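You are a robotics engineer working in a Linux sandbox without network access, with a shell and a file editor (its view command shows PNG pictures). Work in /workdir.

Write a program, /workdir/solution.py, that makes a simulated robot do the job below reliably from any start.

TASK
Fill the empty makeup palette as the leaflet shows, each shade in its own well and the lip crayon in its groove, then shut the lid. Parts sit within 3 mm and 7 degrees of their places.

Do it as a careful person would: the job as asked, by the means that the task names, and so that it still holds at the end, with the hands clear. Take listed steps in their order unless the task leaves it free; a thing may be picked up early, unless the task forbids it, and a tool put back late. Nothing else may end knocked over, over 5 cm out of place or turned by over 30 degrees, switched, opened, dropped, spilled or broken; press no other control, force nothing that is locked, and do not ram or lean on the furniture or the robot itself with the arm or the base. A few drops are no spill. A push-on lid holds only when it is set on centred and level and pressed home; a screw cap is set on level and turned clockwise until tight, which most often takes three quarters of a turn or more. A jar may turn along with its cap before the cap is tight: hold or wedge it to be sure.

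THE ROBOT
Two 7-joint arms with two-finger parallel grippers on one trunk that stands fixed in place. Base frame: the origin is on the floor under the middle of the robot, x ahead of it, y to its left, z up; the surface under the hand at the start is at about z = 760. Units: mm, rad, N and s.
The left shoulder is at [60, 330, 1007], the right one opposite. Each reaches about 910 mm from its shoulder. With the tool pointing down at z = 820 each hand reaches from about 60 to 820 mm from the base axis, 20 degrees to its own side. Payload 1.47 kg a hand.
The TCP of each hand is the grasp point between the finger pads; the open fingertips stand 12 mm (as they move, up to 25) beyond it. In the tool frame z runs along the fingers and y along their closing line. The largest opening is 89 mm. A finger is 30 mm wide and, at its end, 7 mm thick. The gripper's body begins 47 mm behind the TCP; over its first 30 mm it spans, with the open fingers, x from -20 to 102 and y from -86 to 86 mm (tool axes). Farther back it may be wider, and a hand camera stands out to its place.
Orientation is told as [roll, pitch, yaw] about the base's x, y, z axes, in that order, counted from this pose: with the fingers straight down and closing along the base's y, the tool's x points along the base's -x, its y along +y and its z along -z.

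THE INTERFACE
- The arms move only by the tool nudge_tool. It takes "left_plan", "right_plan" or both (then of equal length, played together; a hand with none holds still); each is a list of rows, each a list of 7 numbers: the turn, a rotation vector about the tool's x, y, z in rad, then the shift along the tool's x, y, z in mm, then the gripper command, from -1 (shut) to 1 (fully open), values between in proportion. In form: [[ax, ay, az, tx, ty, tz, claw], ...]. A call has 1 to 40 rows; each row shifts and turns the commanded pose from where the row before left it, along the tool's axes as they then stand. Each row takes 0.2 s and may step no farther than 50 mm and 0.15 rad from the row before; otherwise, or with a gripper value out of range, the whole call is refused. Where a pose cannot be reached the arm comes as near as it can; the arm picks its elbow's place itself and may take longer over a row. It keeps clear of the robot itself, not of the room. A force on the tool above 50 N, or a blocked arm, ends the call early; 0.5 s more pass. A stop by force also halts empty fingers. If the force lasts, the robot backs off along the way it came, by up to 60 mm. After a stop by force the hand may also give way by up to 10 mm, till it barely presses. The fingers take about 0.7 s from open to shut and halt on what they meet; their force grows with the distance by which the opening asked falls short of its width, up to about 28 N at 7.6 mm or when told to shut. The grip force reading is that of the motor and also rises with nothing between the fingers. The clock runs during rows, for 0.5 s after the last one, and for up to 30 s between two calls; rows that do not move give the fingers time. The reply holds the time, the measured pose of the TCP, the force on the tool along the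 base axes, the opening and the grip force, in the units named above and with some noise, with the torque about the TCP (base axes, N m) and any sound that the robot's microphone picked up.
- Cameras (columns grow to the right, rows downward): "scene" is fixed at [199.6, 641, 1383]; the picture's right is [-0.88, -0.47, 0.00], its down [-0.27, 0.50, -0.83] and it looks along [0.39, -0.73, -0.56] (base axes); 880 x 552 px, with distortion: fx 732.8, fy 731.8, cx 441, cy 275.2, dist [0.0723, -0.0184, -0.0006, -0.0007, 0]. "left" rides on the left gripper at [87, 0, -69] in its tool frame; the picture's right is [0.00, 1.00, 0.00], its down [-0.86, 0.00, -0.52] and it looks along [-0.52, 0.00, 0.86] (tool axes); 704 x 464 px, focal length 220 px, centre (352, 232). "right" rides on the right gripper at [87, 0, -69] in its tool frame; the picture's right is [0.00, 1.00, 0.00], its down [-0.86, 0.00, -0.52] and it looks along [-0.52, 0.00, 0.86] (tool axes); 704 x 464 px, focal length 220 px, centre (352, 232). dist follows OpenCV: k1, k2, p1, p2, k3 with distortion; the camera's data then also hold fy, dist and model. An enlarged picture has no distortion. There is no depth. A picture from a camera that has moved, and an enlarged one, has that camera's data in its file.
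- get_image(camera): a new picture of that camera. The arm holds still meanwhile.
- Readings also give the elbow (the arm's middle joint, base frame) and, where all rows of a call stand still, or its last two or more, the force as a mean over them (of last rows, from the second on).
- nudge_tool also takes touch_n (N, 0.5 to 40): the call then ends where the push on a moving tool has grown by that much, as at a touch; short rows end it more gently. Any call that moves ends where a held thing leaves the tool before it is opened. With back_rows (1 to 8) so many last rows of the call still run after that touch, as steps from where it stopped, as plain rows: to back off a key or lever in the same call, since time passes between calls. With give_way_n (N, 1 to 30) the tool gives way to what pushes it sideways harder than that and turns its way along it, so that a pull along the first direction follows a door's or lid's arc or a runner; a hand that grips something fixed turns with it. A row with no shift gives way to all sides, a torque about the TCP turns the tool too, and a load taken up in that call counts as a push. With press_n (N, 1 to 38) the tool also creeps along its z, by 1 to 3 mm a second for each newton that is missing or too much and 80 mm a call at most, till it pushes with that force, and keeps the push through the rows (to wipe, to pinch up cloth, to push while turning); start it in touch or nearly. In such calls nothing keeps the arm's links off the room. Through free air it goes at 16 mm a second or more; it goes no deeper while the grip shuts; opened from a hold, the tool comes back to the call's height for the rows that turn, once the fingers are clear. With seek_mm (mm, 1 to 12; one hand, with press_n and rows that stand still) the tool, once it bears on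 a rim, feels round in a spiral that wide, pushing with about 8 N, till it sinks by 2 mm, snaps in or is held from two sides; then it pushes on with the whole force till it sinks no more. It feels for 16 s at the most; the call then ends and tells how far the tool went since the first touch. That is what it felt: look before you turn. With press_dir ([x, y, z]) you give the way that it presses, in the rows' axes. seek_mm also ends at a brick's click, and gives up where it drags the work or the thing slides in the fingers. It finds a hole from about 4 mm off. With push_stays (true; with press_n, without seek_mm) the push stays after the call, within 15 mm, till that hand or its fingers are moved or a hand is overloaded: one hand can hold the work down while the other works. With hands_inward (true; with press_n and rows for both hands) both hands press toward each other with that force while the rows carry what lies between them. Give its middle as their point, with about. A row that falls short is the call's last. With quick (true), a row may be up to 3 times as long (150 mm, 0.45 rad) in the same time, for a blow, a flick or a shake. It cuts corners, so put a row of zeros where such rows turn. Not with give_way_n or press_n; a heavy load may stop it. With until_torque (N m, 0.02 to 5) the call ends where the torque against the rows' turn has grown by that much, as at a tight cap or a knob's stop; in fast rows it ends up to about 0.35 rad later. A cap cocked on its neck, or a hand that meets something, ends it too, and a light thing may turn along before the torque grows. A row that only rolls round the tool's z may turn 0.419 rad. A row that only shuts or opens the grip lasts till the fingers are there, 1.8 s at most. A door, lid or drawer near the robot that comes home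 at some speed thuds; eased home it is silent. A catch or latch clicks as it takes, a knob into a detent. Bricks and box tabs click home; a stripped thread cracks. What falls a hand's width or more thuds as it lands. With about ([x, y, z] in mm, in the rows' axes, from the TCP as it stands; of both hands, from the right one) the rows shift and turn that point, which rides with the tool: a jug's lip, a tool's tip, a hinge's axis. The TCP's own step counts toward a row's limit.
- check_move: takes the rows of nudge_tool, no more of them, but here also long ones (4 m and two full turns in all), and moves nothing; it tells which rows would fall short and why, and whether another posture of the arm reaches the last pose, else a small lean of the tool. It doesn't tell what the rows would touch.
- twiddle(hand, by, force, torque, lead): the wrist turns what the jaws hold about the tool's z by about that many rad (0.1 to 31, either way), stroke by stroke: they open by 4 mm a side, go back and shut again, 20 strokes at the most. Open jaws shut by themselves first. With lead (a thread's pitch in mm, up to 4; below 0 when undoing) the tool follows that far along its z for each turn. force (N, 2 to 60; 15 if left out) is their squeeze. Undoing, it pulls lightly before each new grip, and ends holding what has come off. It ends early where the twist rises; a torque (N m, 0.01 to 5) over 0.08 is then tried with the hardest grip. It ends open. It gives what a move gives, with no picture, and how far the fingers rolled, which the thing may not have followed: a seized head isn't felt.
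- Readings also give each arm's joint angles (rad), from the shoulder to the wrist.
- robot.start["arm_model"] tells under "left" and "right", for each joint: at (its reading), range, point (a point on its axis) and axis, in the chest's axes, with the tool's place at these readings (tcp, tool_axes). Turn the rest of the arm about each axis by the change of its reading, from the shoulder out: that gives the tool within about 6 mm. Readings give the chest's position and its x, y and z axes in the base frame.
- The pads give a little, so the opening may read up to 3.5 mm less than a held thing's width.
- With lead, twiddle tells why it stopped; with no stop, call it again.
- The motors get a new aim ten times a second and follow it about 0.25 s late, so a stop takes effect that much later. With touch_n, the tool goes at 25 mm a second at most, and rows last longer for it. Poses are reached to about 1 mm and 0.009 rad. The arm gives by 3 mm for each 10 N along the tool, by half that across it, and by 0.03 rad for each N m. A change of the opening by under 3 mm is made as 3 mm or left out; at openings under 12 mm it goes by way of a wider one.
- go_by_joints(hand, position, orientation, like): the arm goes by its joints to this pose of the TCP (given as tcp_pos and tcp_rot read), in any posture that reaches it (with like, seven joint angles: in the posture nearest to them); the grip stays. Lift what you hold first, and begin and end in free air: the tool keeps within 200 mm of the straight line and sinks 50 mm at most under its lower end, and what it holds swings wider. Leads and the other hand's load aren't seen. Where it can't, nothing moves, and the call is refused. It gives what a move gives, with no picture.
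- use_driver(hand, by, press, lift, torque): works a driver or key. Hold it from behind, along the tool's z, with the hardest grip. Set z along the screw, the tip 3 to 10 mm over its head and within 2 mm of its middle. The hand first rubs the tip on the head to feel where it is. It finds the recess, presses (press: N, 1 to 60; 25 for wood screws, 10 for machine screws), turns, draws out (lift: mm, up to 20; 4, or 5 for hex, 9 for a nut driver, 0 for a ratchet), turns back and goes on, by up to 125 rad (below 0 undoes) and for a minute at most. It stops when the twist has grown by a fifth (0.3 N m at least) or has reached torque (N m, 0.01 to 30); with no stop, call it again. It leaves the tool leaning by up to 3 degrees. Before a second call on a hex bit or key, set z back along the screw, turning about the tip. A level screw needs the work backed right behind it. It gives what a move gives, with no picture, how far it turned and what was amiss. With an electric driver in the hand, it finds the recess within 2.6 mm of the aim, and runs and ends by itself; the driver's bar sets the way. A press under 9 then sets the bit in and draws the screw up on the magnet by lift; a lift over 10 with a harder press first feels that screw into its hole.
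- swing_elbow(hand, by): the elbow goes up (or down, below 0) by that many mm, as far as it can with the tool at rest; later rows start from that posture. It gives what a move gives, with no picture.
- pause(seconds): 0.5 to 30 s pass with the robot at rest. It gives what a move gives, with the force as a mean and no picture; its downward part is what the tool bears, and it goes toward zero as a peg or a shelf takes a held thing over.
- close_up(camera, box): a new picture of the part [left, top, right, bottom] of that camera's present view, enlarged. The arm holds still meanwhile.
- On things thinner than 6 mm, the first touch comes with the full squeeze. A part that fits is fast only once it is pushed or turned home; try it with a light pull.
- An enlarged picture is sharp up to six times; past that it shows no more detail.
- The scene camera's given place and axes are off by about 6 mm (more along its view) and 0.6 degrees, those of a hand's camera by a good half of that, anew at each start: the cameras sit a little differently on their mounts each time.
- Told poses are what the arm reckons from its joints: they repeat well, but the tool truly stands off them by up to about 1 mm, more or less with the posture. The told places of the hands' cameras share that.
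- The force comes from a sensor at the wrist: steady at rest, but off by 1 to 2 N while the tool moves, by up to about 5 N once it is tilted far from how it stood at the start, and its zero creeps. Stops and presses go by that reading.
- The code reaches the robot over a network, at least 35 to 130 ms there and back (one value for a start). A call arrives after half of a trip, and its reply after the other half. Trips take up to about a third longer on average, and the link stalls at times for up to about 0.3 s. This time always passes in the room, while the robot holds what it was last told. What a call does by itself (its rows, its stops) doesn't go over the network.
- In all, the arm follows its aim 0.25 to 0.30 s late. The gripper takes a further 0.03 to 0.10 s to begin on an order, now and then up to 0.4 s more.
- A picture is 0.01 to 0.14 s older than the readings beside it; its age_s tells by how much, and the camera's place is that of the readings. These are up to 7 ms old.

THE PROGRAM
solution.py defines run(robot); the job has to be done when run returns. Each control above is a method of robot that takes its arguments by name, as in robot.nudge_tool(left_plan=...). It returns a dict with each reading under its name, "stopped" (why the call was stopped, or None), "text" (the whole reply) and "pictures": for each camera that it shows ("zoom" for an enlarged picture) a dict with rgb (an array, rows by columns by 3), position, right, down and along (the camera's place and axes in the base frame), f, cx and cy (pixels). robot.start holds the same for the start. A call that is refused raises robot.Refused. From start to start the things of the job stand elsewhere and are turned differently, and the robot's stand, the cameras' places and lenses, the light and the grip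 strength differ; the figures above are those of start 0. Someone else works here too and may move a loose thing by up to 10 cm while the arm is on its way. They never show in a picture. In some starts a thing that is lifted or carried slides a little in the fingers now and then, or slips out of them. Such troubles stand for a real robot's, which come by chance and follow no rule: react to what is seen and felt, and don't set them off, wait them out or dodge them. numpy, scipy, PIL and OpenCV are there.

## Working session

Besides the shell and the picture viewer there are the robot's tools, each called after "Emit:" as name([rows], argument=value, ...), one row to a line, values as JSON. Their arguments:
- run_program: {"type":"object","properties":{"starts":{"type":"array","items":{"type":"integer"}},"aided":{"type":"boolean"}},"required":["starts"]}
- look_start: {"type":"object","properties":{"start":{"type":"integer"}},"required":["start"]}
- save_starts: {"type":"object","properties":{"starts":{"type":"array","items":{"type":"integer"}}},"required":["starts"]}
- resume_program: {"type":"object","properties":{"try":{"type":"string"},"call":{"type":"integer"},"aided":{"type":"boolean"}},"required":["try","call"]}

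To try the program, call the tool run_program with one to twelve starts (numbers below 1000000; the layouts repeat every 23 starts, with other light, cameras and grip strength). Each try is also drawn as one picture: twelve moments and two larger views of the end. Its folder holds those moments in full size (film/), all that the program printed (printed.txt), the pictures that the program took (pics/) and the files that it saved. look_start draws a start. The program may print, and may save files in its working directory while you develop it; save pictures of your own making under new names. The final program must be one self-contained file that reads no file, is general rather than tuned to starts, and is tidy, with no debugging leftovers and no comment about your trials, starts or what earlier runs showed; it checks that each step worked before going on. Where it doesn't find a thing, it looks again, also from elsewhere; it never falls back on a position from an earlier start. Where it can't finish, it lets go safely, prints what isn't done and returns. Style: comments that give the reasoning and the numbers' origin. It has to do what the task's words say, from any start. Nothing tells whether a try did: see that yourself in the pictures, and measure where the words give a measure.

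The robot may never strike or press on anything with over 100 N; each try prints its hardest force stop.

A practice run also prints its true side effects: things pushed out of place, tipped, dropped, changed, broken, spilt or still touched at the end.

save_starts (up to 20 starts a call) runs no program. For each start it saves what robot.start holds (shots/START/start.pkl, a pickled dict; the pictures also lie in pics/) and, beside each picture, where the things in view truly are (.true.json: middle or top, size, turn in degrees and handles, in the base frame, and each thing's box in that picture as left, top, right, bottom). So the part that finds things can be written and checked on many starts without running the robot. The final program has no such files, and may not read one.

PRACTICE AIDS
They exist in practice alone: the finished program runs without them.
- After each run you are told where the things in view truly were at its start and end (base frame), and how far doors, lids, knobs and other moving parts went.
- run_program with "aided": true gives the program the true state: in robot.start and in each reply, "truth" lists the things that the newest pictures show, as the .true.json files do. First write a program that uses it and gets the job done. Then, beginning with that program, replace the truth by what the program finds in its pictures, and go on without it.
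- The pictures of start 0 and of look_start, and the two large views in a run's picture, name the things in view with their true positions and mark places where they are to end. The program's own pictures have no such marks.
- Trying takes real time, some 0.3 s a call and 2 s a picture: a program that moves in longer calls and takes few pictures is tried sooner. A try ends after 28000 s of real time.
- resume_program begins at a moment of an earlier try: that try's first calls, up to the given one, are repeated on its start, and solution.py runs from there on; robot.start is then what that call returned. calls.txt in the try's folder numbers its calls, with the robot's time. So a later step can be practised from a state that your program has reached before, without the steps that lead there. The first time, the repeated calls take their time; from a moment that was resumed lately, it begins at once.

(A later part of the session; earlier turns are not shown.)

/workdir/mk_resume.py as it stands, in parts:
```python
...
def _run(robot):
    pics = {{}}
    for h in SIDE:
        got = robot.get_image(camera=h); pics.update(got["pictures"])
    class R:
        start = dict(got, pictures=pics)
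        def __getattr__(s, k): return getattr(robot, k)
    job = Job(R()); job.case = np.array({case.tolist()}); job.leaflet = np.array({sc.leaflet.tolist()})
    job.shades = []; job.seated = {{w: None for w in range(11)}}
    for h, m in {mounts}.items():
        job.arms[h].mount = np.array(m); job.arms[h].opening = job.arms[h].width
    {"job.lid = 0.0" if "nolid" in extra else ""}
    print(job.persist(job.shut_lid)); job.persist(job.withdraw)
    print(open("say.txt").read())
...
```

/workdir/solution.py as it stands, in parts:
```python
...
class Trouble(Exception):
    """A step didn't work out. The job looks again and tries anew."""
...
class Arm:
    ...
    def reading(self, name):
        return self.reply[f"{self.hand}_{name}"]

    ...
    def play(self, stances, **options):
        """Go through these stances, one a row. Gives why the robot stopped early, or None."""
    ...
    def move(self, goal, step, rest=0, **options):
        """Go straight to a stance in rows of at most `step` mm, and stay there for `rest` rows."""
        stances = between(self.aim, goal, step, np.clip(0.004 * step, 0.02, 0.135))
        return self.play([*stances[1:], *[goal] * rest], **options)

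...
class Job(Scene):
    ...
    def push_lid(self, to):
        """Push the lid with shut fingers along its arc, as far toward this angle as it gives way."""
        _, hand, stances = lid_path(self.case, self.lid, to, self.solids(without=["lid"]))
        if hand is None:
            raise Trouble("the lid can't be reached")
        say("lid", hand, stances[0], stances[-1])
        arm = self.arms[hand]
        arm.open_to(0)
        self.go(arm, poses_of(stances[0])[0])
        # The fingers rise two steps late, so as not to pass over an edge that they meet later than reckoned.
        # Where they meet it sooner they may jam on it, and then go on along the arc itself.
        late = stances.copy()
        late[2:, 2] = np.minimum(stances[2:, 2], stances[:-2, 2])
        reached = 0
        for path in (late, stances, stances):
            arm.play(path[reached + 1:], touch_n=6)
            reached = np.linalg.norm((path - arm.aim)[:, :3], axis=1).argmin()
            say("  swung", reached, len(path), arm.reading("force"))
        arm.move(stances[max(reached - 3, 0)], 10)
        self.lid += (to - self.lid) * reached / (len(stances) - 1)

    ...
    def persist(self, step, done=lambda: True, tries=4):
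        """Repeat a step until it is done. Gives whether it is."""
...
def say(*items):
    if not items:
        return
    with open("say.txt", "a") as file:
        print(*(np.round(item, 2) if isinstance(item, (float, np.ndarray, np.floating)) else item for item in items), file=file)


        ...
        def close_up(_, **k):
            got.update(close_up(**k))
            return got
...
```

Emit:
resume_program(try="runs/037_start58", call=432)

```text
start 58: the program crashed; ended at 665 s after 2 calls; force stops 0; side effects: none; picture: runs/040_start58/film.png
truly, at the start (base frame, mm): refill case middle [687.0, -70.0, 773.0], turned -90.0 degrees; eyeshadow refill middle [664.0, -257.0, 773.0], turned 127.0 degrees; eyeshadow refill middle [718.0, 145.0, 773.0], turned -127.0 degrees; eyeshadow refill middle [514.0, -163.0, 772.0], turned 35.0 degrees; eyeshadow refill middle [738.0, 221.0, 769.0], turned -55.0 degrees; eyeshadow refill middle [512.0, -222.0, 772.0], turned 16.0 degrees; eyeshadow refill middle [553.0, 36.0, 773.0], turned 55.0 degrees; eyeshadow refill middle [627.0, 149.0, 773.0], turned -118.0 degrees; eyeshadow refill middle [562.0, -295.0, 773.0], turned 147.0 degrees; blush refill middle [677.0, 203.0, 772.0], turned -5.0 degrees; blush refill middle [628.0, -360.0, 767.0], turned 5.0 degrees; lip crayon middle [578.0, -113.0, 773.0], turned 107.0 degrees; project board middle [652.0, -70.0, 765.0], turned -90.0 degrees; bangle middle [725.0, 367.0, 765.0], turned -58.0 degrees
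truly, at the end (base frame, mm): refill case middle [687.0, -71.0, 773.0], turned -90.0 degrees; eyeshadow refill middle [722.0, 17.0, 781.0], turned 90.0 degrees; eyeshadow refill middle [723.0, -25.0, 781.0], turned -90.0 degrees; eyeshadow refill middle [722.0, -67.0, 781.0], turned 180.0 degrees; eyeshadow refill middle [722.0, -108.0, 781.0], turned 90.0 degrees; eyeshadow refill middle [676.0, 17.0, 781.0], turned 90.0 degrees; eyeshadow refill middle [676.0, -24.0, 781.0], turned 90.0 degrees; eyeshadow refill middle [677.0, -66.0, 781.0], turned -90.0 degrees; eyeshadow refill middle [677.0, -109.0, 781.0], turned 180.0 degrees; blush refill middle [722.0, -156.0, 781.0], turned -6.0 degrees; blush refill middle [676.0, -156.0, 781.0], turned 5.0 degrees; lip crayon middle [641.0, -46.0, 781.0], turned 90.0 degrees; project board middle [652.0, -70.0, 765.0], turned -90.0 degrees; refill case lid middle [796.0, -71.0, 833.0], turned to 120.0 degrees (shut 0.0, open 120.0); palette leaflet middle [900.0, 5.0, 893.0], turned -90.0 degrees; bangle middle [725.0, 367.0, 765.0], turned -58.0 degrees
truly, parts that move: refill case lid turns from 0 (shut) to 120 (open) degrees: 120 at the start, 120 to 120 on the way, 120 at the end; mirror light knob turns from 0 (shut) to 120 (open) degrees: 0 at the start, 0 to 0 on the way, 0 at the end; mirror head turns from 0 (shut) to 180 (open) degrees: 0 at the start, 0 to 0 on the way, 0 at the end; palette lid turns from 0 (shut) to 135 (open) degrees: -0 at the start, -0 to -0 on the way, -0 at the end
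Traceback (most recent call last):
  File "solution.py", line 1969, in run
    _run(robot)
    ~~~~^^^^^^^
  File "solution.py", line 1981, in _run
    job = Job(R()); job.case = np.array([[0.999997314232963, 0.002317655466335637, 0.0, 687.1749405172105], [-0.002317655466335637, 0.999997314232963, 0.0, -70.90273138809212], [0.0, 0.0, 1.0, 780.0], [0.0, 0.0, 0.0, 1.0]]); job.leaflet = np.array([[0.527969725936615, 0.0017639105119061568, -0.8492613597203875, 835.3076810203047], [-0.0009598931492099064, 0.9999984437415845, 0.0014802430718179325, -146.2453761841289], [0.8492626490665636, 3.367663213694035e-05, 0.5279705974449017, 823.4731588444042], [0.0, 0.0, 0.0, 1.0]])
  File "solution.py", line 1490, in __init__
    super().__init__(robot)
    ~~~~~~~~~~~~~~~~^^^^^^^
  File "solution.py", line 1246, in __init__
    self.arms = {hand: Arm(robot, hand) for hand in SIDE}
                       ~~~^^^^^^^^^^^^^
  File "solution.py", line 1124, in __init__
    self.aim = self.stance      # the commanded pose, from which a call's rows go on
               ^^^^^^^^^^^
  File "solution.py", line 1144, in stance
    return stance_of(self.hand, self.pose, self.reading("joint angles")[6])
                                ^^^^^^^^^
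  File "solution.py", line 1140, in pose
    return frame(self.reading("tcp_pos"), Rotation.from_euler("xyz", self.reading("tcp_rot")).as_matrix() @ DOWN)
                 ~~~~~~~~~~~~^^^^^^^^^^^
  File "solution.py", line 1136, in reading
    return self.reply[f"{self.hand}_{name}"]
           ~~~~~~~~~~^^^^^^^^^^^^^^^^^^^^^^^
KeyError: 'left_tcp_pos'
```

```bash
cd /workdir && sed -i 's/start = dict(got, pictures=pics)/start = dict(robot.pause(seconds=0.5), pictures=pics)/' mk_resume.py && python3 mk_resume.py 037_start58 middle
```

```text
runs/037_start58 ['427', '429', '432']
```

Emit:
resume_program(try="runs/037_start58", call=432)

```text
start 58: the program ran to its end; ended at 718 s after 30 calls; force stops 0; side effects: none; picture: runs/041_start58/film.png
truly, at the start (base frame, mm): refill case middle [687.0, -70.0, 773.0], turned -90.0 degrees; eyeshadow refill middle [664.0, -257.0, 773.0], turned 127.0 degrees; eyeshadow refill middle [718.0, 145.0, 773.0], turned -127.0 degrees; eyeshadow refill middle [514.0, -163.0, 772.0], turned 35.0 degrees; eyeshadow refill middle [738.0, 221.0, 769.0], turned -55.0 degrees; eyeshadow refill middle [512.0, -222.0, 772.0], turned 16.0 degrees; eyeshadow refill middle [553.0, 36.0, 773.0], turned 55.0 degrees; eyeshadow refill middle [627.0, 149.0, 773.0], turned -118.0 degrees; eyeshadow refill middle [562.0, -295.0, 773.0], turned 147.0 degrees; blush refill middle [677.0, 203.0, 772.0], turned -5.0 degrees; blush refill middle [628.0, -360.0, 767.0], turned 5.0 degrees; lip crayon middle [578.0, -113.0, 773.0], turned 107.0 degrees; project board middle [652.0, -70.0, 765.0], turned -90.0 degrees; bangle middle [725.0, 367.0, 765.0], turned -58.0 degrees
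truly, at the end (base frame, mm): refill case middle [687.0, -71.0, 773.0], turned -90.0 degrees; eyeshadow refill middle [722.0, 17.0, 781.0], turned 90.0 degrees; eyeshadow refill middle [723.0, -25.0, 781.0], turned -90.0 degrees; eyeshadow refill middle [722.0, -67.0, 781.0], turned 180.0 degrees; eyeshadow refill middle [722.0, -108.0, 781.0], turned 90.0 degrees; eyeshadow refill middle [676.0, 17.0, 781.0], turned 90.0 degrees; eyeshadow refill middle [676.0, -24.0, 781.0], turned 90.0 degrees; eyeshadow refill middle [677.0, -66.0, 781.0], turned -90.0 degrees; eyeshadow refill middle [677.0, -109.0, 781.0], turned 180.0 degrees; blush refill middle [722.0, -156.0, 781.0], turned -6.0 degrees; blush refill middle [676.0, -156.0, 781.0], turned 5.0 degrees; lip crayon middle [641.0, -46.0, 781.0], turned 90.0 degrees; bangle middle [725.0, 367.0, 765.0], turned -58.0 degrees
truly, parts that move: refill case lid turns from 0 (shut) to 120 (open) degrees: 120 at the start, -0 to 120 on the way, -0 at the end; mirror light knob turns from 0 (shut) to 120 (open) degrees: 0 at the start, 0 to 0 on the way, 0 at the end; mirror head turns from 0 (shut) to 180 (open) degrees: 0 at the start, 0 to 0 on the way, 0 at the end
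True
lid right [845.37 -71.6  913.45  -1.57   0.18  -0.57] [645.43 -71.14 849.91  -1.57   0.18  -0.57]
  swung 2 47 [0.5, 0.5, 0.5]
  swung 26 47 [-1.1, 0.6, 2.9]
  swung 27 47 [-1.0, 0.0, 1.2]
TROUBLE the lid doesn't give way
  lid seen 73.56 0.57
lid right [745.45 -72.54 937.19  -0.     0.08  -0.22] [663.38 -72.3  851.03   0.     0.08  -0.22]
  swung 26 27 [-0.1, 0.3, 0.1]
  swung 26 27 [-0.1, 0.3, 0.1]
  swung 26 27 [-0.1, 0.3, 0.1]
lid press right [631.54 -70.88 816.26   0.     0.    -0.  ]
  press 7.24 [0.3, 0.2, 0.9] False
  press 6.74 [-1.0, -0.4, 3.4] False
  press 5.94 [-2.1, -1.0, 5.5] False
  press 5.44 [-3.1, -1.5, 7.5] False
  press 3.34 [-3.1, -1.2, 7.2] False
    heard: click 708.0
  press 1.54 [-3.2, -1.5, 7.5] True
  press 1.54 [-0.1, 0.1, 0.8] False
  press 1.54 [-1.2, -0.6, 3.7] False
```

```bash
cd /workdir && python3 mk_resume.py 037_start58 middle && python3 - <<'EOF'
s=open('solution.py').read()
s=s.replace('''            say("  swung", reached, len(path), arm.reading("force"))
''','''            say("  swung", reached, len(path), arm.reading("force"), arm.stance - path[reached], arm.reply["stopped"], arm.reading("moment"))
            g = self.robot.close_up(camera="scene", box=[400, 180, 700, 380])
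            self.robot.get_image(camera=hand)
            say([t for t in g["truth"] if "lid" in t["name"]])
''')
s=s.replace("print(job.persist(job.shut_lid)); job.persist(job.withdraw)","print(job.persist(job.shut_lid, tries=1))")
open('solution.py','w').write(s)
EOF
```

```text
runs/037_start58 ['427', '429', '432']
```

Emit:
resume_program(try="runs/037_start58", call=432, aided=true)

```text
start 58: the program ran to its end; ended at 704 s after 26 calls; force stops 0; side effects: none; picture: runs/042_start58/film.png
truly, at the start (base frame, mm): refill case middle [687.0, -70.0, 773.0], turned -90.0 degrees; eyeshadow refill middle [664.0, -257.0, 773.0], turned 127.0 degrees; eyeshadow refill middle [718.0, 145.0, 773.0], turned -127.0 degrees; eyeshadow refill middle [514.0, -163.0, 772.0], turned 35.0 degrees; eyeshadow refill middle [738.0, 221.0, 769.0], turned -55.0 degrees; eyeshadow refill middle [512.0, -222.0, 772.0], turned 16.0 degrees; eyeshadow refill middle [553.0, 36.0, 773.0], turned 55.0 degrees; eyeshadow refill middle [627.0, 149.0, 773.0], turned -118.0 degrees; eyeshadow refill middle [562.0, -295.0, 773.0], turned 147.0 degrees; blush refill middle [677.0, 203.0, 772.0], turned -5.0 degrees; blush refill middle [628.0, -360.0, 767.0], turned 5.0 degrees; lip crayon middle [578.0, -113.0, 773.0], turned 107.0 degrees; project board middle [652.0, -70.0, 765.0], turned -90.0 degrees; bangle middle [725.0, 367.0, 765.0], turned -58.0 degrees
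truly, at the end (base frame, mm): refill case middle [687.0, -71.0, 773.0], turned -90.0 degrees; eyeshadow refill middle [722.0, 17.0, 781.0], turned 90.0 degrees; eyeshadow refill middle [723.0, -25.0, 781.0], turned -90.0 degrees; eyeshadow refill middle [722.0, -67.0, 781.0], turned 180.0 degrees; eyeshadow refill middle [722.0, -108.0, 781.0], turned 90.0 degrees; eyeshadow refill middle [676.0, 17.0, 781.0], turned 90.0 degrees; eyeshadow refill middle [676.0, -24.0, 781.0], turned 90.0 degrees; eyeshadow refill middle [677.0, -66.0, 781.0], turned -90.0 degrees; eyeshadow refill middle [677.0, -109.0, 781.0], turned 180.0 degrees; blush refill middle [722.0, -156.0, 781.0], turned -6.0 degrees; blush refill middle [676.0, -156.0, 781.0], turned 5.0 degrees; lip crayon middle [641.0, -46.0, 781.0], turned 90.0 degrees; refill case lid middle [686.0, -71.0, 791.0], turned to -0.0 degrees (shut 0.0, open 120.0); project board middle [652.0, -70.0, 765.0], turned -90.0 degrees; palette leaflet middle [900.0, 5.0, 893.0], turned -90.0 degrees; bangle middle [725.0, 367.0, 765.0], turned -58.0 degrees
truly, parts that move: refill case lid turns from 0 (shut) to 120 (open) degrees: 120 at the start, -0 to 120 on the way, -0 at the end; mirror light knob turns from 0 (shut) to 120 (open) degrees: 0 at the start, 0 to 0 on the way, 0 at the end
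True
lid right [845.37 -71.6  913.45  -1.57   0.18  -0.57] [645.43 -71.14 849.91  -1.57   0.18  -0.57]
  swung 46 47 [0.0, 0.3, 0.0] [ 0.87  0.44 -0.41  0.   -0.   -0.  ] None [-0.02, -0.01, -0.02]
[{'name': 'refill case lid', 'centre': [687.0, -71.0, 794.0], 'handles': [[618.0, -71.0, 798.0]], 'moves': 'turns', 'axis': [0.0, 1.0, 0.0], 'pivot': [753.0, -71.0, 780.0], 'now': 2.6, 'shut_open': [0.0, 120.0]}]
  swung 46 47 [0.0, 0.3, 0.0] [ 0.87  0.44 -0.41  0.   -0.   -0.  ] None [-0.02, -0.01, -0.02]
[{'name': 'refill case lid', 'centre': [687.0, -71.0, 794.0], 'handles': [[618.0, -71.0, 798.0]], 'moves': 'turns', 'axis': [0.0, 1.0, 0.0], 'pivot': [753.0, -71.0, 780.0], 'now': 2.6, 'shut_open': [0.0, 120.0]}]
  swung 46 47 [0.0, 0.3, 0.0] [ 0.87  0.44 -0.41  0.   -0.   -0.  ] None [-0.02, -0.01, -0.02]
[{'name': 'refill case lid', 'centre': [687.0, -71.0, 794.0], 'handles': [[618.0, -71.0, 798.0]], 'moves': 'turns', 'axis': [0.0, 1.0, 0.0], 'pivot': [753.0, -71.0, 780.0], 'now': 2.6, 'shut_open': [0.0, 120.0]}]
lid press right [631.18 -70.77 816.26   0.     0.    -0.  ]
  press 7.14 [0.4, 0.3, 1.3] False
  press 6.64 [-0.8, -0.3, 2.9] False
  press 5.74 [-2.0, -0.8, 5.9] False
  press 5.04 [-3.3, -1.4, 7.8] False
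    heard: click 697.3
  press 2.94 [-2.9, -1.1, 7.2] True
  press 1.64 [-0.1, 0.2, 0.7] False
  press 1.64 [-1.3, -0.5, 3.5] False
```

```bash
cd /workdir && cat > mk_rows.py <<'EOF'
import sys
s=open('solution.py').read()
a=s.index("        for path in (late, stances, stances):"); b=s.index("        arm.move(stances[max(reached - 3, 0)], 10)")
s=s[:a]+f'''        path = {sys.argv[1]}
        for i in range(1, 36):
            arm.play([path[i]])
            g = self.robot.close_up(camera="scene", box=[430, 200, 640, 340])
            t = [t["now"] for t in g["truth"] if "case lid" in t["name"]]
            say(i, round(float(np.degrees(self.lid + (to - self.lid) * (i - 1) / (len(path) - 2))), 1), t, arm.reading("force"), (arm.stance - path[i])[:3])
        raise Trouble("end")
'''+s[b:]
s=s.replace("print(job.persist(job.shut_lid)); job.persist(job.withdraw)","print(job.persist(job.shut_lid, tries=1))")
open('solution.py','w').write(s)
EOF
python3 mk_resume.py 037_start58 middle && python3 mk_rows.py late
```

```text
runs/037_start58 ['427', '429', '432']
```

Emit:
resume_program(try="runs/037_start58", call=432, aided=true)

```text
start 58: the program ran to its end; ended at 703 s after 76 calls; force stops 0; side effects: none; picture: runs/043_start58/film.png
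truly, at the start (base frame, mm): refill case middle [687.0, -70.0, 773.0], turned -90.0 degrees; eyeshadow refill middle [664.0, -257.0, 773.0], turned 127.0 degrees; eyeshadow refill middle [718.0, 145.0, 773.0], turned -127.0 degrees; eyeshadow refill middle [514.0, -163.0, 772.0], turned 35.0 degrees; eyeshadow refill middle [738.0, 221.0, 769.0], turned -55.0 degrees; eyeshadow refill middle [512.0, -222.0, 772.0], turned 16.0 degrees; eyeshadow refill middle [553.0, 36.0, 773.0], turned 55.0 degrees; eyeshadow refill middle [627.0, 149.0, 773.0], turned -118.0 degrees; eyeshadow refill middle [562.0, -295.0, 773.0], turned 147.0 degrees; blush refill middle [677.0, 203.0, 772.0], turned -5.0 degrees; blush refill middle [628.0, -360.0, 767.0], turned 5.0 degrees; lip crayon middle [578.0, -113.0, 773.0], turned 107.0 degrees; project board middle [652.0, -70.0, 765.0], turned -90.0 degrees; bangle middle [725.0, 367.0, 765.0], turned -58.0 degrees
truly, at the end (base frame, mm): refill case middle [687.0, -71.0, 773.0], turned -90.0 degrees; eyeshadow refill middle [722.0, 17.0, 781.0], turned 90.0 degrees; eyeshadow refill middle [723.0, -25.0, 781.0], turned -90.0 degrees; eyeshadow refill middle [722.0, -67.0, 781.0], turned 180.0 degrees; eyeshadow refill middle [722.0, -108.0, 781.0], turned 90.0 degrees; eyeshadow refill middle [676.0, 17.0, 781.0], turned 90.0 degrees; eyeshadow refill middle [676.0, -24.0, 781.0], turned 90.0 degrees; eyeshadow refill middle [677.0, -66.0, 781.0], turned -90.0 degrees; eyeshadow refill middle [677.0, -109.0, 781.0], turned 180.0 degrees; blush refill middle [721.0, -156.0, 781.0], turned -6.0 degrees; blush refill middle [676.0, -156.0, 781.0], turned 5.0 degrees; lip crayon middle [641.0, -46.0, 781.0], turned 90.0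 degrees; refill case lid middle [687.0, -71.0, 794.0], turned to 2.6 degrees (shut 0.0, open 120.0); project board middle [652.0, -70.0, 765.0], turned -90.0 degrees; palette leaflet middle [900.0, 5.0, 893.0], turned -90.0 degrees; mirror light knob middle [962.0, -321.0, 790.0], turned to 0.0 degrees (shut 0.0, open 120.0)
truly, parts that move: refill case lid turns from 0 (shut) to 120 (open) degrees: 120 at the start, 2.6 to 120 on the way, 2.6 at the end; mirror light knob turns from 0 (shut) to 120 (open) degrees: 0 at the start, 0 to 0 on the way, 0 at the end
False
lid right [845.37 -71.6  913.45  -1.57   0.18  -0.57] [645.43 -71.14 849.91  -1.57   0.18  -0.57]
1 120.0 [120.0] [0.0, 0.2, 0.1] [ 0.83  0.18 -0.05]
2 117.7 [118.2] [2.5, 1.0, 2.7] [1.79 0.07 2.65]
3 115.4 [116.4] [3.3, 0.5, 4.7] [ 2.47 -0.04  5.15]
4 113.1 [113.9] [3.1, 1.0, 5.0] [2.07 0.05 4.99]
5 110.9 [111.4] [3.2, 1.0, 5.1] [1.78 0.04 4.93]
6 108.6 [109.2] [2.5, 0.2, 4.4] [1.89 0.13 4.67]
7 106.3 [106.6] [2.3, 0.5, 3.7] [ 1.59 -0.29  4.3 ]
8 104.0 [103.4] [1.3, -0.3, 2.5] [1.57 0.   2.04]
9 101.7 [99.6] [0.8, -0.1, 1.7] [-0.27  0.19 -0.01]
10 99.4 [97.9] [-0.1, 0.0, 0.0] [ 0.65  0.48 -0.15]
11 97.2 [95.7] [0.4, 0.1, 0.0] [ 0.53 -0.43 -0.18]
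12 94.9 [93.8] [0.5, 0.1, 0.6] [ 0.45 -0.15  0.51]
13 92.6 [91.5] [0.1, 0.4, 0.7] [0.12 0.44 0.32]
14 90.3 [89.0] [0.3, 0.4, -0.1] [-0.19 -0.17 -0.35]
15 88.0 [87.3] [0.3, 0.3, 0.1] [0.43 0.31 0.31]
16 85.7 [84.9] [0.1, -0.1, 0.0] [ 0.05  0.1  -0.31]
17 83.4 [82.7] [0.2, 0.1, 0.3] [ 0.38  0.39 -0.31]
18 81.2 [80.6] [0.0, 0.2, 0.2] [0.5  0.17 0.06]
19 78.9 [78.4] [0.1, 0.3, 0.3] [0.61 0.36 0.27]
20 76.6 [76.1] [0.0, 0.2, -0.1] [ 0.68 -0.35 -0.19]
21 74.3 [73.6] [0.0, 0.0, 0.0] [ 0.53  0.24 -0.43]
22 72.0 [71.1] [0.0, 0.3, 0.1] [ 0.06  0.32 -0.15]
23 69.7 [69.2] [0.1, 0.1, 0.0] [ 0.54  0.21 -0.15]
24 67.5 [67.0] [0.0, 0.5, 0.0] [0.76 0.2  0.07]
25 65.2 [64.8] [0.2, 0.2, 0.1] [ 0.79 -0.01  0.01]
26 62.9 [62.5] [-0.1, 0.3, 0.1] [0.34 0.27 0.96]
27 60.6 [60.0] [0.1, 0.3, 0.1] [ 0.2   0.06 -0.68]
28 58.3 [58.0] [0.1, 0.0, 0.0] [ 0.84  0.15 -0.31]
29 56.0 [56.1] [0.1, 0.2, -0.1] [1.08 0.24 0.35]
30 53.7 [53.5] [-0.1, 0.2, -0.1] [0.68 0.13 0.32]
31 51.5 [50.1] [0.0, 0.0, -0.1] [ 0.25  0.22 -0.02]
32 49.2 [2.9] [-0.2, 0.2, 0.1] [0.47 0.41 0.02]
33 46.9 [2.6] [0.0, 0.2, 0.0] [ 0.54  0.1  -0.25]
34 44.6 [2.6] [-0.1, 0.3, 0.1] [ 0.93 -0.11 -0.04]
35 42.3 [2.6] [0.0, 0.3, 0.1] [ 1.15 -0.12  0.24]
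TROUBLE end
```

```bash
cd /workdir && python3 mk_resume.py 037_start58 middle && python3 mk_rows.py stances && cat runs/043_start58/pics/*_zoom.json | head -0; ls runs/043_start58/pics | head -5; python3 - <<'EOF'
import glob,cv2,numpy as np
fs=sorted(glob.glob('/workdir/runs/043_start58/pics/*_zoom.png'),key=lambda f:int(f.split('/')[-1].split('_')[0]))
ims=[cv2.resize(cv2.imread(fs[i]),None,fx=.6,fy=.6,interpolation=cv2.INTER_AREA) for i in (0,4,10,16,22,27)]
cv2.imwrite('/workdir/v/a.png',np.vstack([np.hstack(ims[:3]),np.hstack(ims[3:])]))
EOF
```

```text
runs/037_start58 ['427', '429', '432']
483_zoom.json
483_zoom.png
484_left.json
484_left.png
485_right.jsonTraceback (most recent call last):
  File "<stdin>", line 4, in <module>
    return _nx.concatenate(arrs, 1, dtype=dtype, casting=casting)
           ~~~~~~~~~~~~~~~^^^^^^^^^^^^^^^^^^^^^^^^^^^^^^^^^^^^^^^
ValueError: all the input array dimensions except for the concatenation axis must match exactly, but along dimension 0, the array at index 0 has size 278 and the array at index 1 has size 329
```

Emit:
resume_program(try="runs/037_start58", call=432, aided=true)

```text
start 58: the program ran to its end; ended at 703 s after 76 calls; force stops 0; side effects: none; picture: runs/044_start58/film.png
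truly, at the start (base frame, mm): refill case middle [687.0, -70.0, 773.0], turned -90.0 degrees; eyeshadow refill middle [664.0, -257.0, 773.0], turned 127.0 degrees; eyeshadow refill middle [718.0, 145.0, 773.0], turned -127.0 degrees; eyeshadow refill middle [514.0, -163.0, 772.0], turned 35.0 degrees; eyeshadow refill middle [738.0, 221.0, 769.0], turned -55.0 degrees; eyeshadow refill middle [512.0, -222.0, 772.0], turned 16.0 degrees; eyeshadow refill middle [553.0, 36.0, 773.0], turned 55.0 degrees; eyeshadow refill middle [627.0, 149.0, 773.0], turned -118.0 degrees; eyeshadow refill middle [562.0, -295.0, 773.0], turned 147.0 degrees; blush refill middle [677.0, 203.0, 772.0], turned -5.0 degrees; blush refill middle [628.0, -360.0, 767.0], turned 5.0 degrees; lip crayon middle [578.0, -113.0, 773.0], turned 107.0 degrees; project board middle [652.0, -70.0, 765.0], turned -90.0 degrees; bangle middle [725.0, 367.0, 765.0], turned -58.0 degrees
truly, at the end (base frame, mm): refill case middle [687.0, -71.0, 773.0], turned -90.0 degrees; eyeshadow refill middle [722.0, 17.0, 781.0], turned 90.0 degrees; eyeshadow refill middle [723.0, -25.0, 781.0], turned -90.0 degrees; eyeshadow refill middle [722.0, -67.0, 781.0], turned 180.0 degrees; eyeshadow refill middle [722.0, -108.0, 781.0], turned 90.0 degrees; eyeshadow refill middle [676.0, 17.0, 781.0], turned 90.0 degrees; eyeshadow refill middle [676.0, -24.0, 781.0], turned 90.0 degrees; eyeshadow refill middle [677.0, -66.0, 781.0], turned -90.0 degrees; eyeshadow refill middle [677.0, -109.0, 781.0], turned 180.0 degrees; blush refill middle [722.0, -156.0, 781.0], turned -6.0 degrees; blush refill middle [676.0, -156.0, 781.0], turned 5.0 degrees; lip crayon middle [641.0, -46.0, 781.0], turned 90.0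 degrees; refill case lid middle [687.0, -71.0, 794.0], turned to 2.6 degrees (shut 0.0, open 120.0); project board middle [652.0, -70.0, 765.0], turned -90.0 degrees; palette leaflet middle [900.0, 5.0, 893.0], turned -90.0 degrees; mirror light knob middle [962.0, -321.0, 790.0], turned to 0.0 degrees (shut 0.0, open 120.0)
truly, parts that move: refill case lid turns from 0 (shut) to 120 (open) degrees: 120 at the start, 2.6 to 120 on the way, 2.6 at the end; mirror light knob turns from 0 (shut) to 120 (open) degrees: 0 at the start, 0 to 0 on the way, 0 at the end
False
lid right [845.37 -71.6  913.45  -1.57   0.18  -0.57] [645.43 -71.14 849.91  -1.57   0.18  -0.57]
1 120.0 [120.0] [0.6, 0.4, 0.3] [ 0.73  0.28 -0.05]
2 117.7 [117.8] [0.9, 0.1, 0.6] [ 1.09 -0.03  0.19]
3 115.4 [115.5] [1.4, -0.3, 0.8] [ 0.97 -0.14  0.13]
4 113.1 [113.3] [0.9, 0.0, 1.7] [0.87 0.15 0.47]
5 110.9 [110.8] [1.4, -0.4, 1.5] [ 0.58 -0.26  0.4 ]
6 108.6 [108.7] [0.9, -0.5, 2.2] [ 0.89 -0.07  0.44]
7 106.3 [106.2] [1.2, -0.5, 1.7] [ 0.89 -0.19  0.49]
8 104.0 [103.8] [1.1, -0.3, 2.1] [0.57 0.7  0.45]
9 101.7 [101.2] [0.7, 0.1, 1.6] [ 0.13 -0.01  0.12]
10 99.4 [98.8] [0.2, 0.2, 0.1] [ 0.45  0.38 -0.39]
11 97.2 [96.7] [0.2, 0.3, 0.3] [ 0.83 -0.23  0.12]
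12 94.9 [94.5] [0.5, -0.1, 0.8] [0.65 0.05 0.25]
13 92.6 [92.3] [0.3, 0.3, 0.0] [0.52 0.84 0.51]
14 90.3 [89.6] [0.5, 0.5, 0.4] [ 0.31 -0.17 -0.01]
15 88.0 [87.6] [0.2, 0.2, 0.1] [0.43 0.61 0.39]
16 85.7 [85.3] [0.2, 0.4, 0.3] [0.65 0.7  0.12]
17 83.4 [82.9] [0.2, 0.3, -0.1] [ 0.78 -0.01 -0.12]
18 81.2 [80.8] [0.3, 0.1, 0.3] [0.7  0.67 0.66]
19 78.9 [78.2] [0.0, 0.2, 0.1] [ 0.71 -0.04 -0.23]
20 76.6 [75.8] [0.1, 0.3, 0.1] [ 0.38  0.25 -0.59]
21 74.3 [73.7] [-0.1, 0.2, 0.1] [0.33 0.34 0.47]
22 72.0 [71.2] [0.1, 0.1, -0.1] [ 0.16 -0.08 -0.45]
23 69.7 [69.1] [0.1, 0.2, 0.1] [ 0.84  0.01 -0.65]
24 67.5 [66.9] [0.3, 0.2, 0.2] [ 0.36 -0.    0.37]
25 65.2 [64.7] [0.0, 0.2, 0.5] [ 1.19 -0.11 -0.09]
26 62.9 [62.4] [0.1, 0.2, -0.1] [ 0.34  0.57 -0.24]
27 60.6 [60.0] [0.0, 0.3, 0.0] [ 0.3   0.46 -0.08]
28 58.3 [57.9] [0.1, 0.0, 0.0] [ 0.54  0.15 -0.11]
29 56.0 [55.8] [-0.3, 0.1, 0.1] [0.48 0.24 0.45]
30 53.7 [53.1] [0.0, 0.2, -0.3] [ 0.08  0.03 -0.18]
31 51.5 [48.8] [0.0, 0.0, 0.1] [ 0.45  0.22 -0.12]
32 49.2 [2.7] [0.2, 0.3, -0.1] [0.57 0.31 0.02]
33 46.9 [2.6] [-0.1, 0.1, 0.1] [ 0.54 -0.1  -0.05]
34 44.6 [2.6] [-0.1, 0.2, 0.1] [ 0.53 -0.31 -0.14]
35 42.3 [2.6] [-0.1, 0.4, 0.1] [ 0.65 -0.32  0.54]
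TROUBLE end
```

View /workdir/v/a.png

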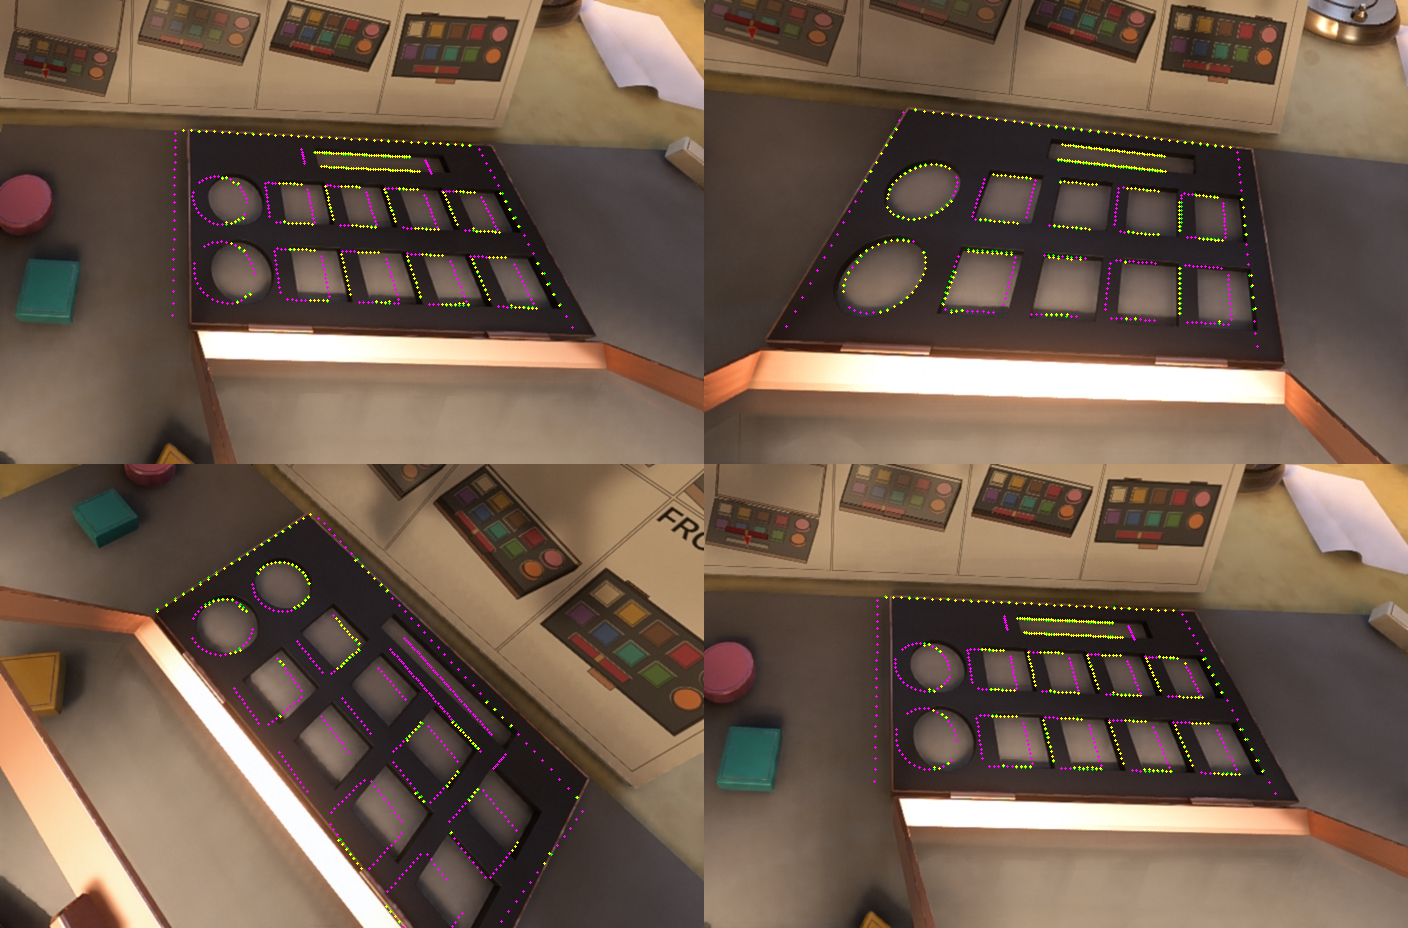

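```bash
cd /workdir && tail -32 runs/041_start58/calls.txt | tr '\n' ';'; cat > solution.py <<'EOF'
def run(robot):
    print('\n'.join(l for l in robot.start['text'].splitlines() if not l.startswith(('left','chest'))))
    g=robot.close_up(camera="scene", box=[420, 160, 620, 300])
    print([t['now'] for t in g['truth'] if 'case lid' in t['name']])
    robot.close_up(camera="right", box=[250, 130, 450, 262])
EOF
```

```text
431 664.4 s nudge_tool;432 664.5 s close_up;433 664.5 s get_image;434 664.6 s get_image;435 665.7 s pause;436 667.5 s nudge_tool;437 671.1 s nudge_tool;438 672.5 s nudge_tool;439 674.1 s nudge_tool;440 680.5 s nudge_tool;441 681.6 s nudge_tool;442 682.6 s nudge_tool;443 686.2 s nudge_tool;444 686.3 s close_up;445 688.3 s nudge_tool;446 688.3 s close_up;447 690.2 s nudge_tool;448 696.2 s nudge_tool;449 697.2 s nudge_tool;450 698.6 s nudge_tool;451 704.0 s nudge_tool;452 704.8 s nudge_tool;453 705.6 s nudge_tool;454 706.4 s nudge_tool;455 707.2 s nudge_tool;456 708.0 s nudge_tool;457 709.4 s nudge_tool;458 711.8 s nudge_tool;459 712.5 s nudge_tool;460 713.7 s nudge_tool;461 714.9 s nudge_tool;462 718.1 s nudge_tool;
```

Emit:
resume_program(try="runs/041_start58", call=440, aided=true)

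```text
start 58: the program ran to its end; ended at 681 s after 2 calls; force stops 0; side effects: pal lid is still touched; picture: runs/045_start58/film.png
truly, at the start (base frame, mm): refill case middle [687.0, -70.0, 773.0], turned -90.0 degrees; eyeshadow refill middle [664.0, -257.0, 773.0], turned 127.0 degrees; eyeshadow refill middle [718.0, 145.0, 773.0], turned -127.0 degrees; eyeshadow refill middle [514.0, -163.0, 772.0], turned 35.0 degrees; eyeshadow refill middle [738.0, 221.0, 769.0], turned -55.0 degrees; eyeshadow refill middle [512.0, -222.0, 772.0], turned 16.0 degrees; eyeshadow refill middle [553.0, 36.0, 773.0], turned 55.0 degrees; eyeshadow refill middle [627.0, 149.0, 773.0], turned -118.0 degrees; eyeshadow refill middle [562.0, -295.0, 773.0], turned 147.0 degrees; blush refill middle [677.0, 203.0, 772.0], turned -5.0 degrees; blush refill middle [628.0, -360.0, 767.0], turned 5.0 degrees; lip crayon middle [578.0, -113.0, 773.0], turned 107.0 degrees; project board middle [652.0, -70.0, 765.0], turned -90.0 degrees; bangle middle [725.0, 367.0, 765.0], turned -58.0 degrees
truly, at the end (base frame, mm): refill case middle [687.0, -71.0, 773.0], turned -90.0 degrees; eyeshadow refill middle [722.0, 17.0, 781.0], turned 90.0 degrees; eyeshadow refill middle [723.0, -25.0, 781.0], turned -90.0 degrees; eyeshadow refill middle [722.0, -67.0, 781.0], turned 180.0 degrees; eyeshadow refill middle [722.0, -108.0, 781.0], turned 90.0 degrees; eyeshadow refill middle [676.0, 17.0, 781.0], turned 90.0 degrees; eyeshadow refill middle [676.0, -24.0, 781.0], turned 90.0 degrees; eyeshadow refill middle [677.0, -66.0, 781.0], turned -90.0 degrees; eyeshadow refill middle [677.0, -109.0, 781.0], turned 180.0 degrees; blush refill middle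 [722.0, -156.0, 781.0], turned -6.0 degrees; blush refill middle [676.0, -156.0, 781.0], turned 5.0 degrees; lip crayon middle [641.0, -46.0, 781.0], turned 90.0 degrees; refill case lid middle [732.0, -71.0, 845.0], turned to 63.4 degrees (shut 0.0, open 120.0); project board middle [652.0, -70.0, 765.0], turned -90.0 degrees; palette leaflet middle [900.0, 5.0, 893.0], turned -90.0 degrees; mirror light knob middle [962.0, -321.0, 790.0], turned to 0.0 degrees (shut 0.0, open 120.0)
truly, parts that move: refill case lid turns from 0 (shut) to 120 (open) degrees: 120 at the start, 63.4 to 120 on the way, 63.4 at the end; mirror light knob turns from 0 (shut) to 120 (open) degrees: 0 at the start, 0 to 0 on the way, 0 at the end
time: 680.5
right_tcp_pos: [703.1, -70.7, 930.9]
right_tcp_rot: [0.581, 0.18, -1.515]
right_force: [-1.1, 0.6, 2.9]
right_moment: [0.0, 0.03, -0.03]
right_gripper_width: 0.0
right_finger_force: 18.6
right_joint angles: [0.429, 0.457, -0.049, 1.798, -0.061, 0.286, -1.127]
right_elbow: [220.9, -259.0, 1246.8]
right joints allow a turn about the tool's z of: [4.887, -2.618]
stopped in row 26 (right hand): the force on the tool changed by as much as was asked; the commanded pose now lies on the row's line, as far along as the tool got
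[63.4]
```

```bash
cd /workdir && python3 - <<'EOF'
import glob,cv2,numpy as np
fs=sorted(glob.glob('/workdir/runs/045_start58/pics/*_zoom.png'),key=lambda f:int(f.split('/')[-1].split('_')[0]))[-2:]
print(fs)
ims=[cv2.resize(cv2.imread(f),(704,470)) for f in fs]
cv2.imwrite('/workdir/v/lid.png',np.hstack(ims))
EOF
```

```text
['/workdir/runs/045_start58/pics/493_zoom.png', '/workdir/runs/045_start58/pics/494_zoom.png']
```

View /workdir/v/lid.png

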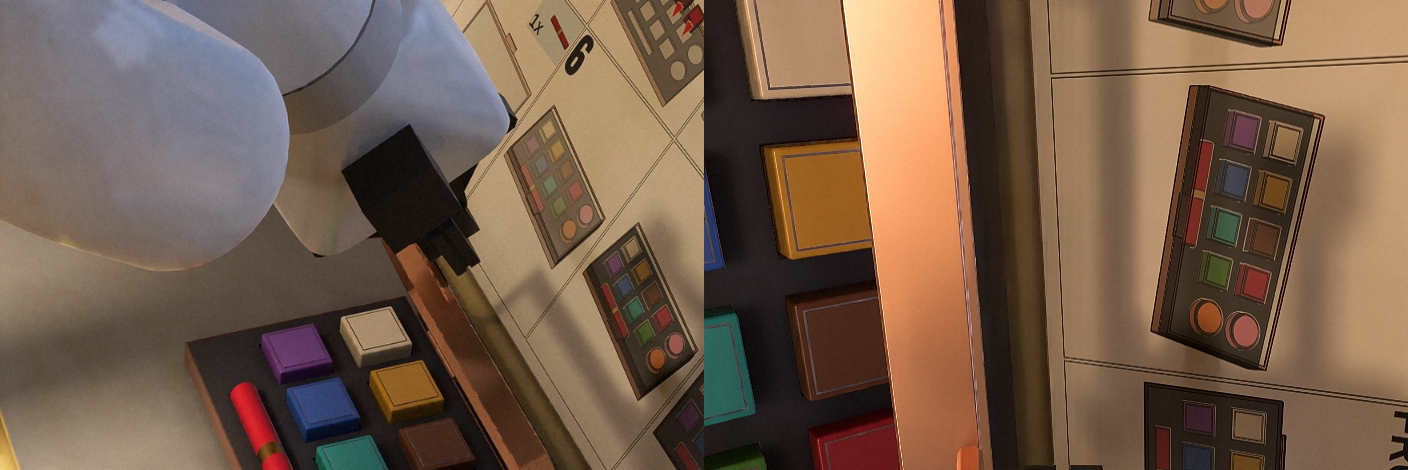

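```bash
cd /workdir && cat > solution.py <<'EOF'
def run(robot):
    robot.close_up(camera="scene", box=[505, 210, 585, 263])
    robot.close_up(camera="right", box=[292, 240, 412, 320])
EOF
```

```text
(no output)
```

Emit:
resume_program(try="runs/041_start58", call=440)

```text
start 58: the program ran to its end; ended at 681 s after 2 calls; force stops 0; side effects: pal lid is still touched; picture: runs/046_start58/film.png
truly, at the start (base frame, mm): refill case middle [687.0, -70.0, 773.0], turned -90.0 degrees; eyeshadow refill middle [664.0, -257.0, 773.0], turned 127.0 degrees; eyeshadow refill middle [718.0, 145.0, 773.0], turned -127.0 degrees; eyeshadow refill middle [514.0, -163.0, 772.0], turned 35.0 degrees; eyeshadow refill middle [738.0, 221.0, 769.0], turned -55.0 degrees; eyeshadow refill middle [512.0, -222.0, 772.0], turned 16.0 degrees; eyeshadow refill middle [553.0, 36.0, 773.0], turned 55.0 degrees; eyeshadow refill middle [627.0, 149.0, 773.0], turned -118.0 degrees; eyeshadow refill middle [562.0, -295.0, 773.0], turned 147.0 degrees; blush refill middle [677.0, 203.0, 772.0], turned -5.0 degrees; blush refill middle [628.0, -360.0, 767.0], turned 5.0 degrees; lip crayon middle [578.0, -113.0, 773.0], turned 107.0 degrees; project board middle [652.0, -70.0, 765.0], turned -90.0 degrees; bangle middle [725.0, 367.0, 765.0], turned -58.0 degrees
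truly, at the end (base frame, mm): refill case middle [687.0, -71.0, 773.0], turned -90.0 degrees; eyeshadow refill middle [722.0, 17.0, 781.0], turned 90.0 degrees; eyeshadow refill middle [723.0, -25.0, 781.0], turned -90.0 degrees; eyeshadow refill middle [722.0, -67.0, 781.0], turned 180.0 degrees; eyeshadow refill middle [722.0, -108.0, 781.0], turned 90.0 degrees; eyeshadow refill middle [676.0, 17.0, 781.0], turned 90.0 degrees; eyeshadow refill middle [676.0, -24.0, 781.0], turned 90.0 degrees; eyeshadow refill middle [677.0, -66.0, 781.0], turned -90.0 degrees; eyeshadow refill middle [677.0, -109.0, 781.0], turned 180.0 degrees; blush refill middle [722.0, -156.0, 781.0], turned -6.0 degrees; blush refill middle [676.0, -156.0, 781.0], turned 5.0 degrees; lip crayon middle [641.0, -46.0, 781.0], turned 90.0 degrees; refill case lid middle [732.0, -71.0, 845.0], turned to 63.4 degrees (shut 0.0, open 120.0); project board middle [652.0, -70.0, 765.0], turned -90.0 degrees; palette leaflet middle [900.0, 5.0, 893.0], turned -90.0 degrees; mirror light knob middle [962.0, -321.0, 790.0], turned to 0.0 degrees (shut 0.0, open 120.0)
truly, parts that move: refill case lid turns from 0 (shut) to 120 (open) degrees: 63.4 at the start, 63.4 to 63.4 on the way, 63.4 at the end; mirror light knob turns from 0 (shut) to 120 (open) degrees: 0 at the start, 0 to 0 on the way, 0 at the end
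```

```bash
cd /workdir && python3 - <<'EOF'
import glob,cv2,numpy as np
fs=sorted(glob.glob('/workdir/runs/046_start58/pics/*_zoom.png'),key=lambda f:int(f.split('/')[-1].split('_')[0]))[-2:]
ims=[(255*(cv2.resize(cv2.imread(f),(704,470))/255.)**0.55).astype(np.uint8) for f in fs]
cv2.imwrite('/workdir/v/lid.png',np.hstack(ims))
EOF
```

```text
(no output)
```

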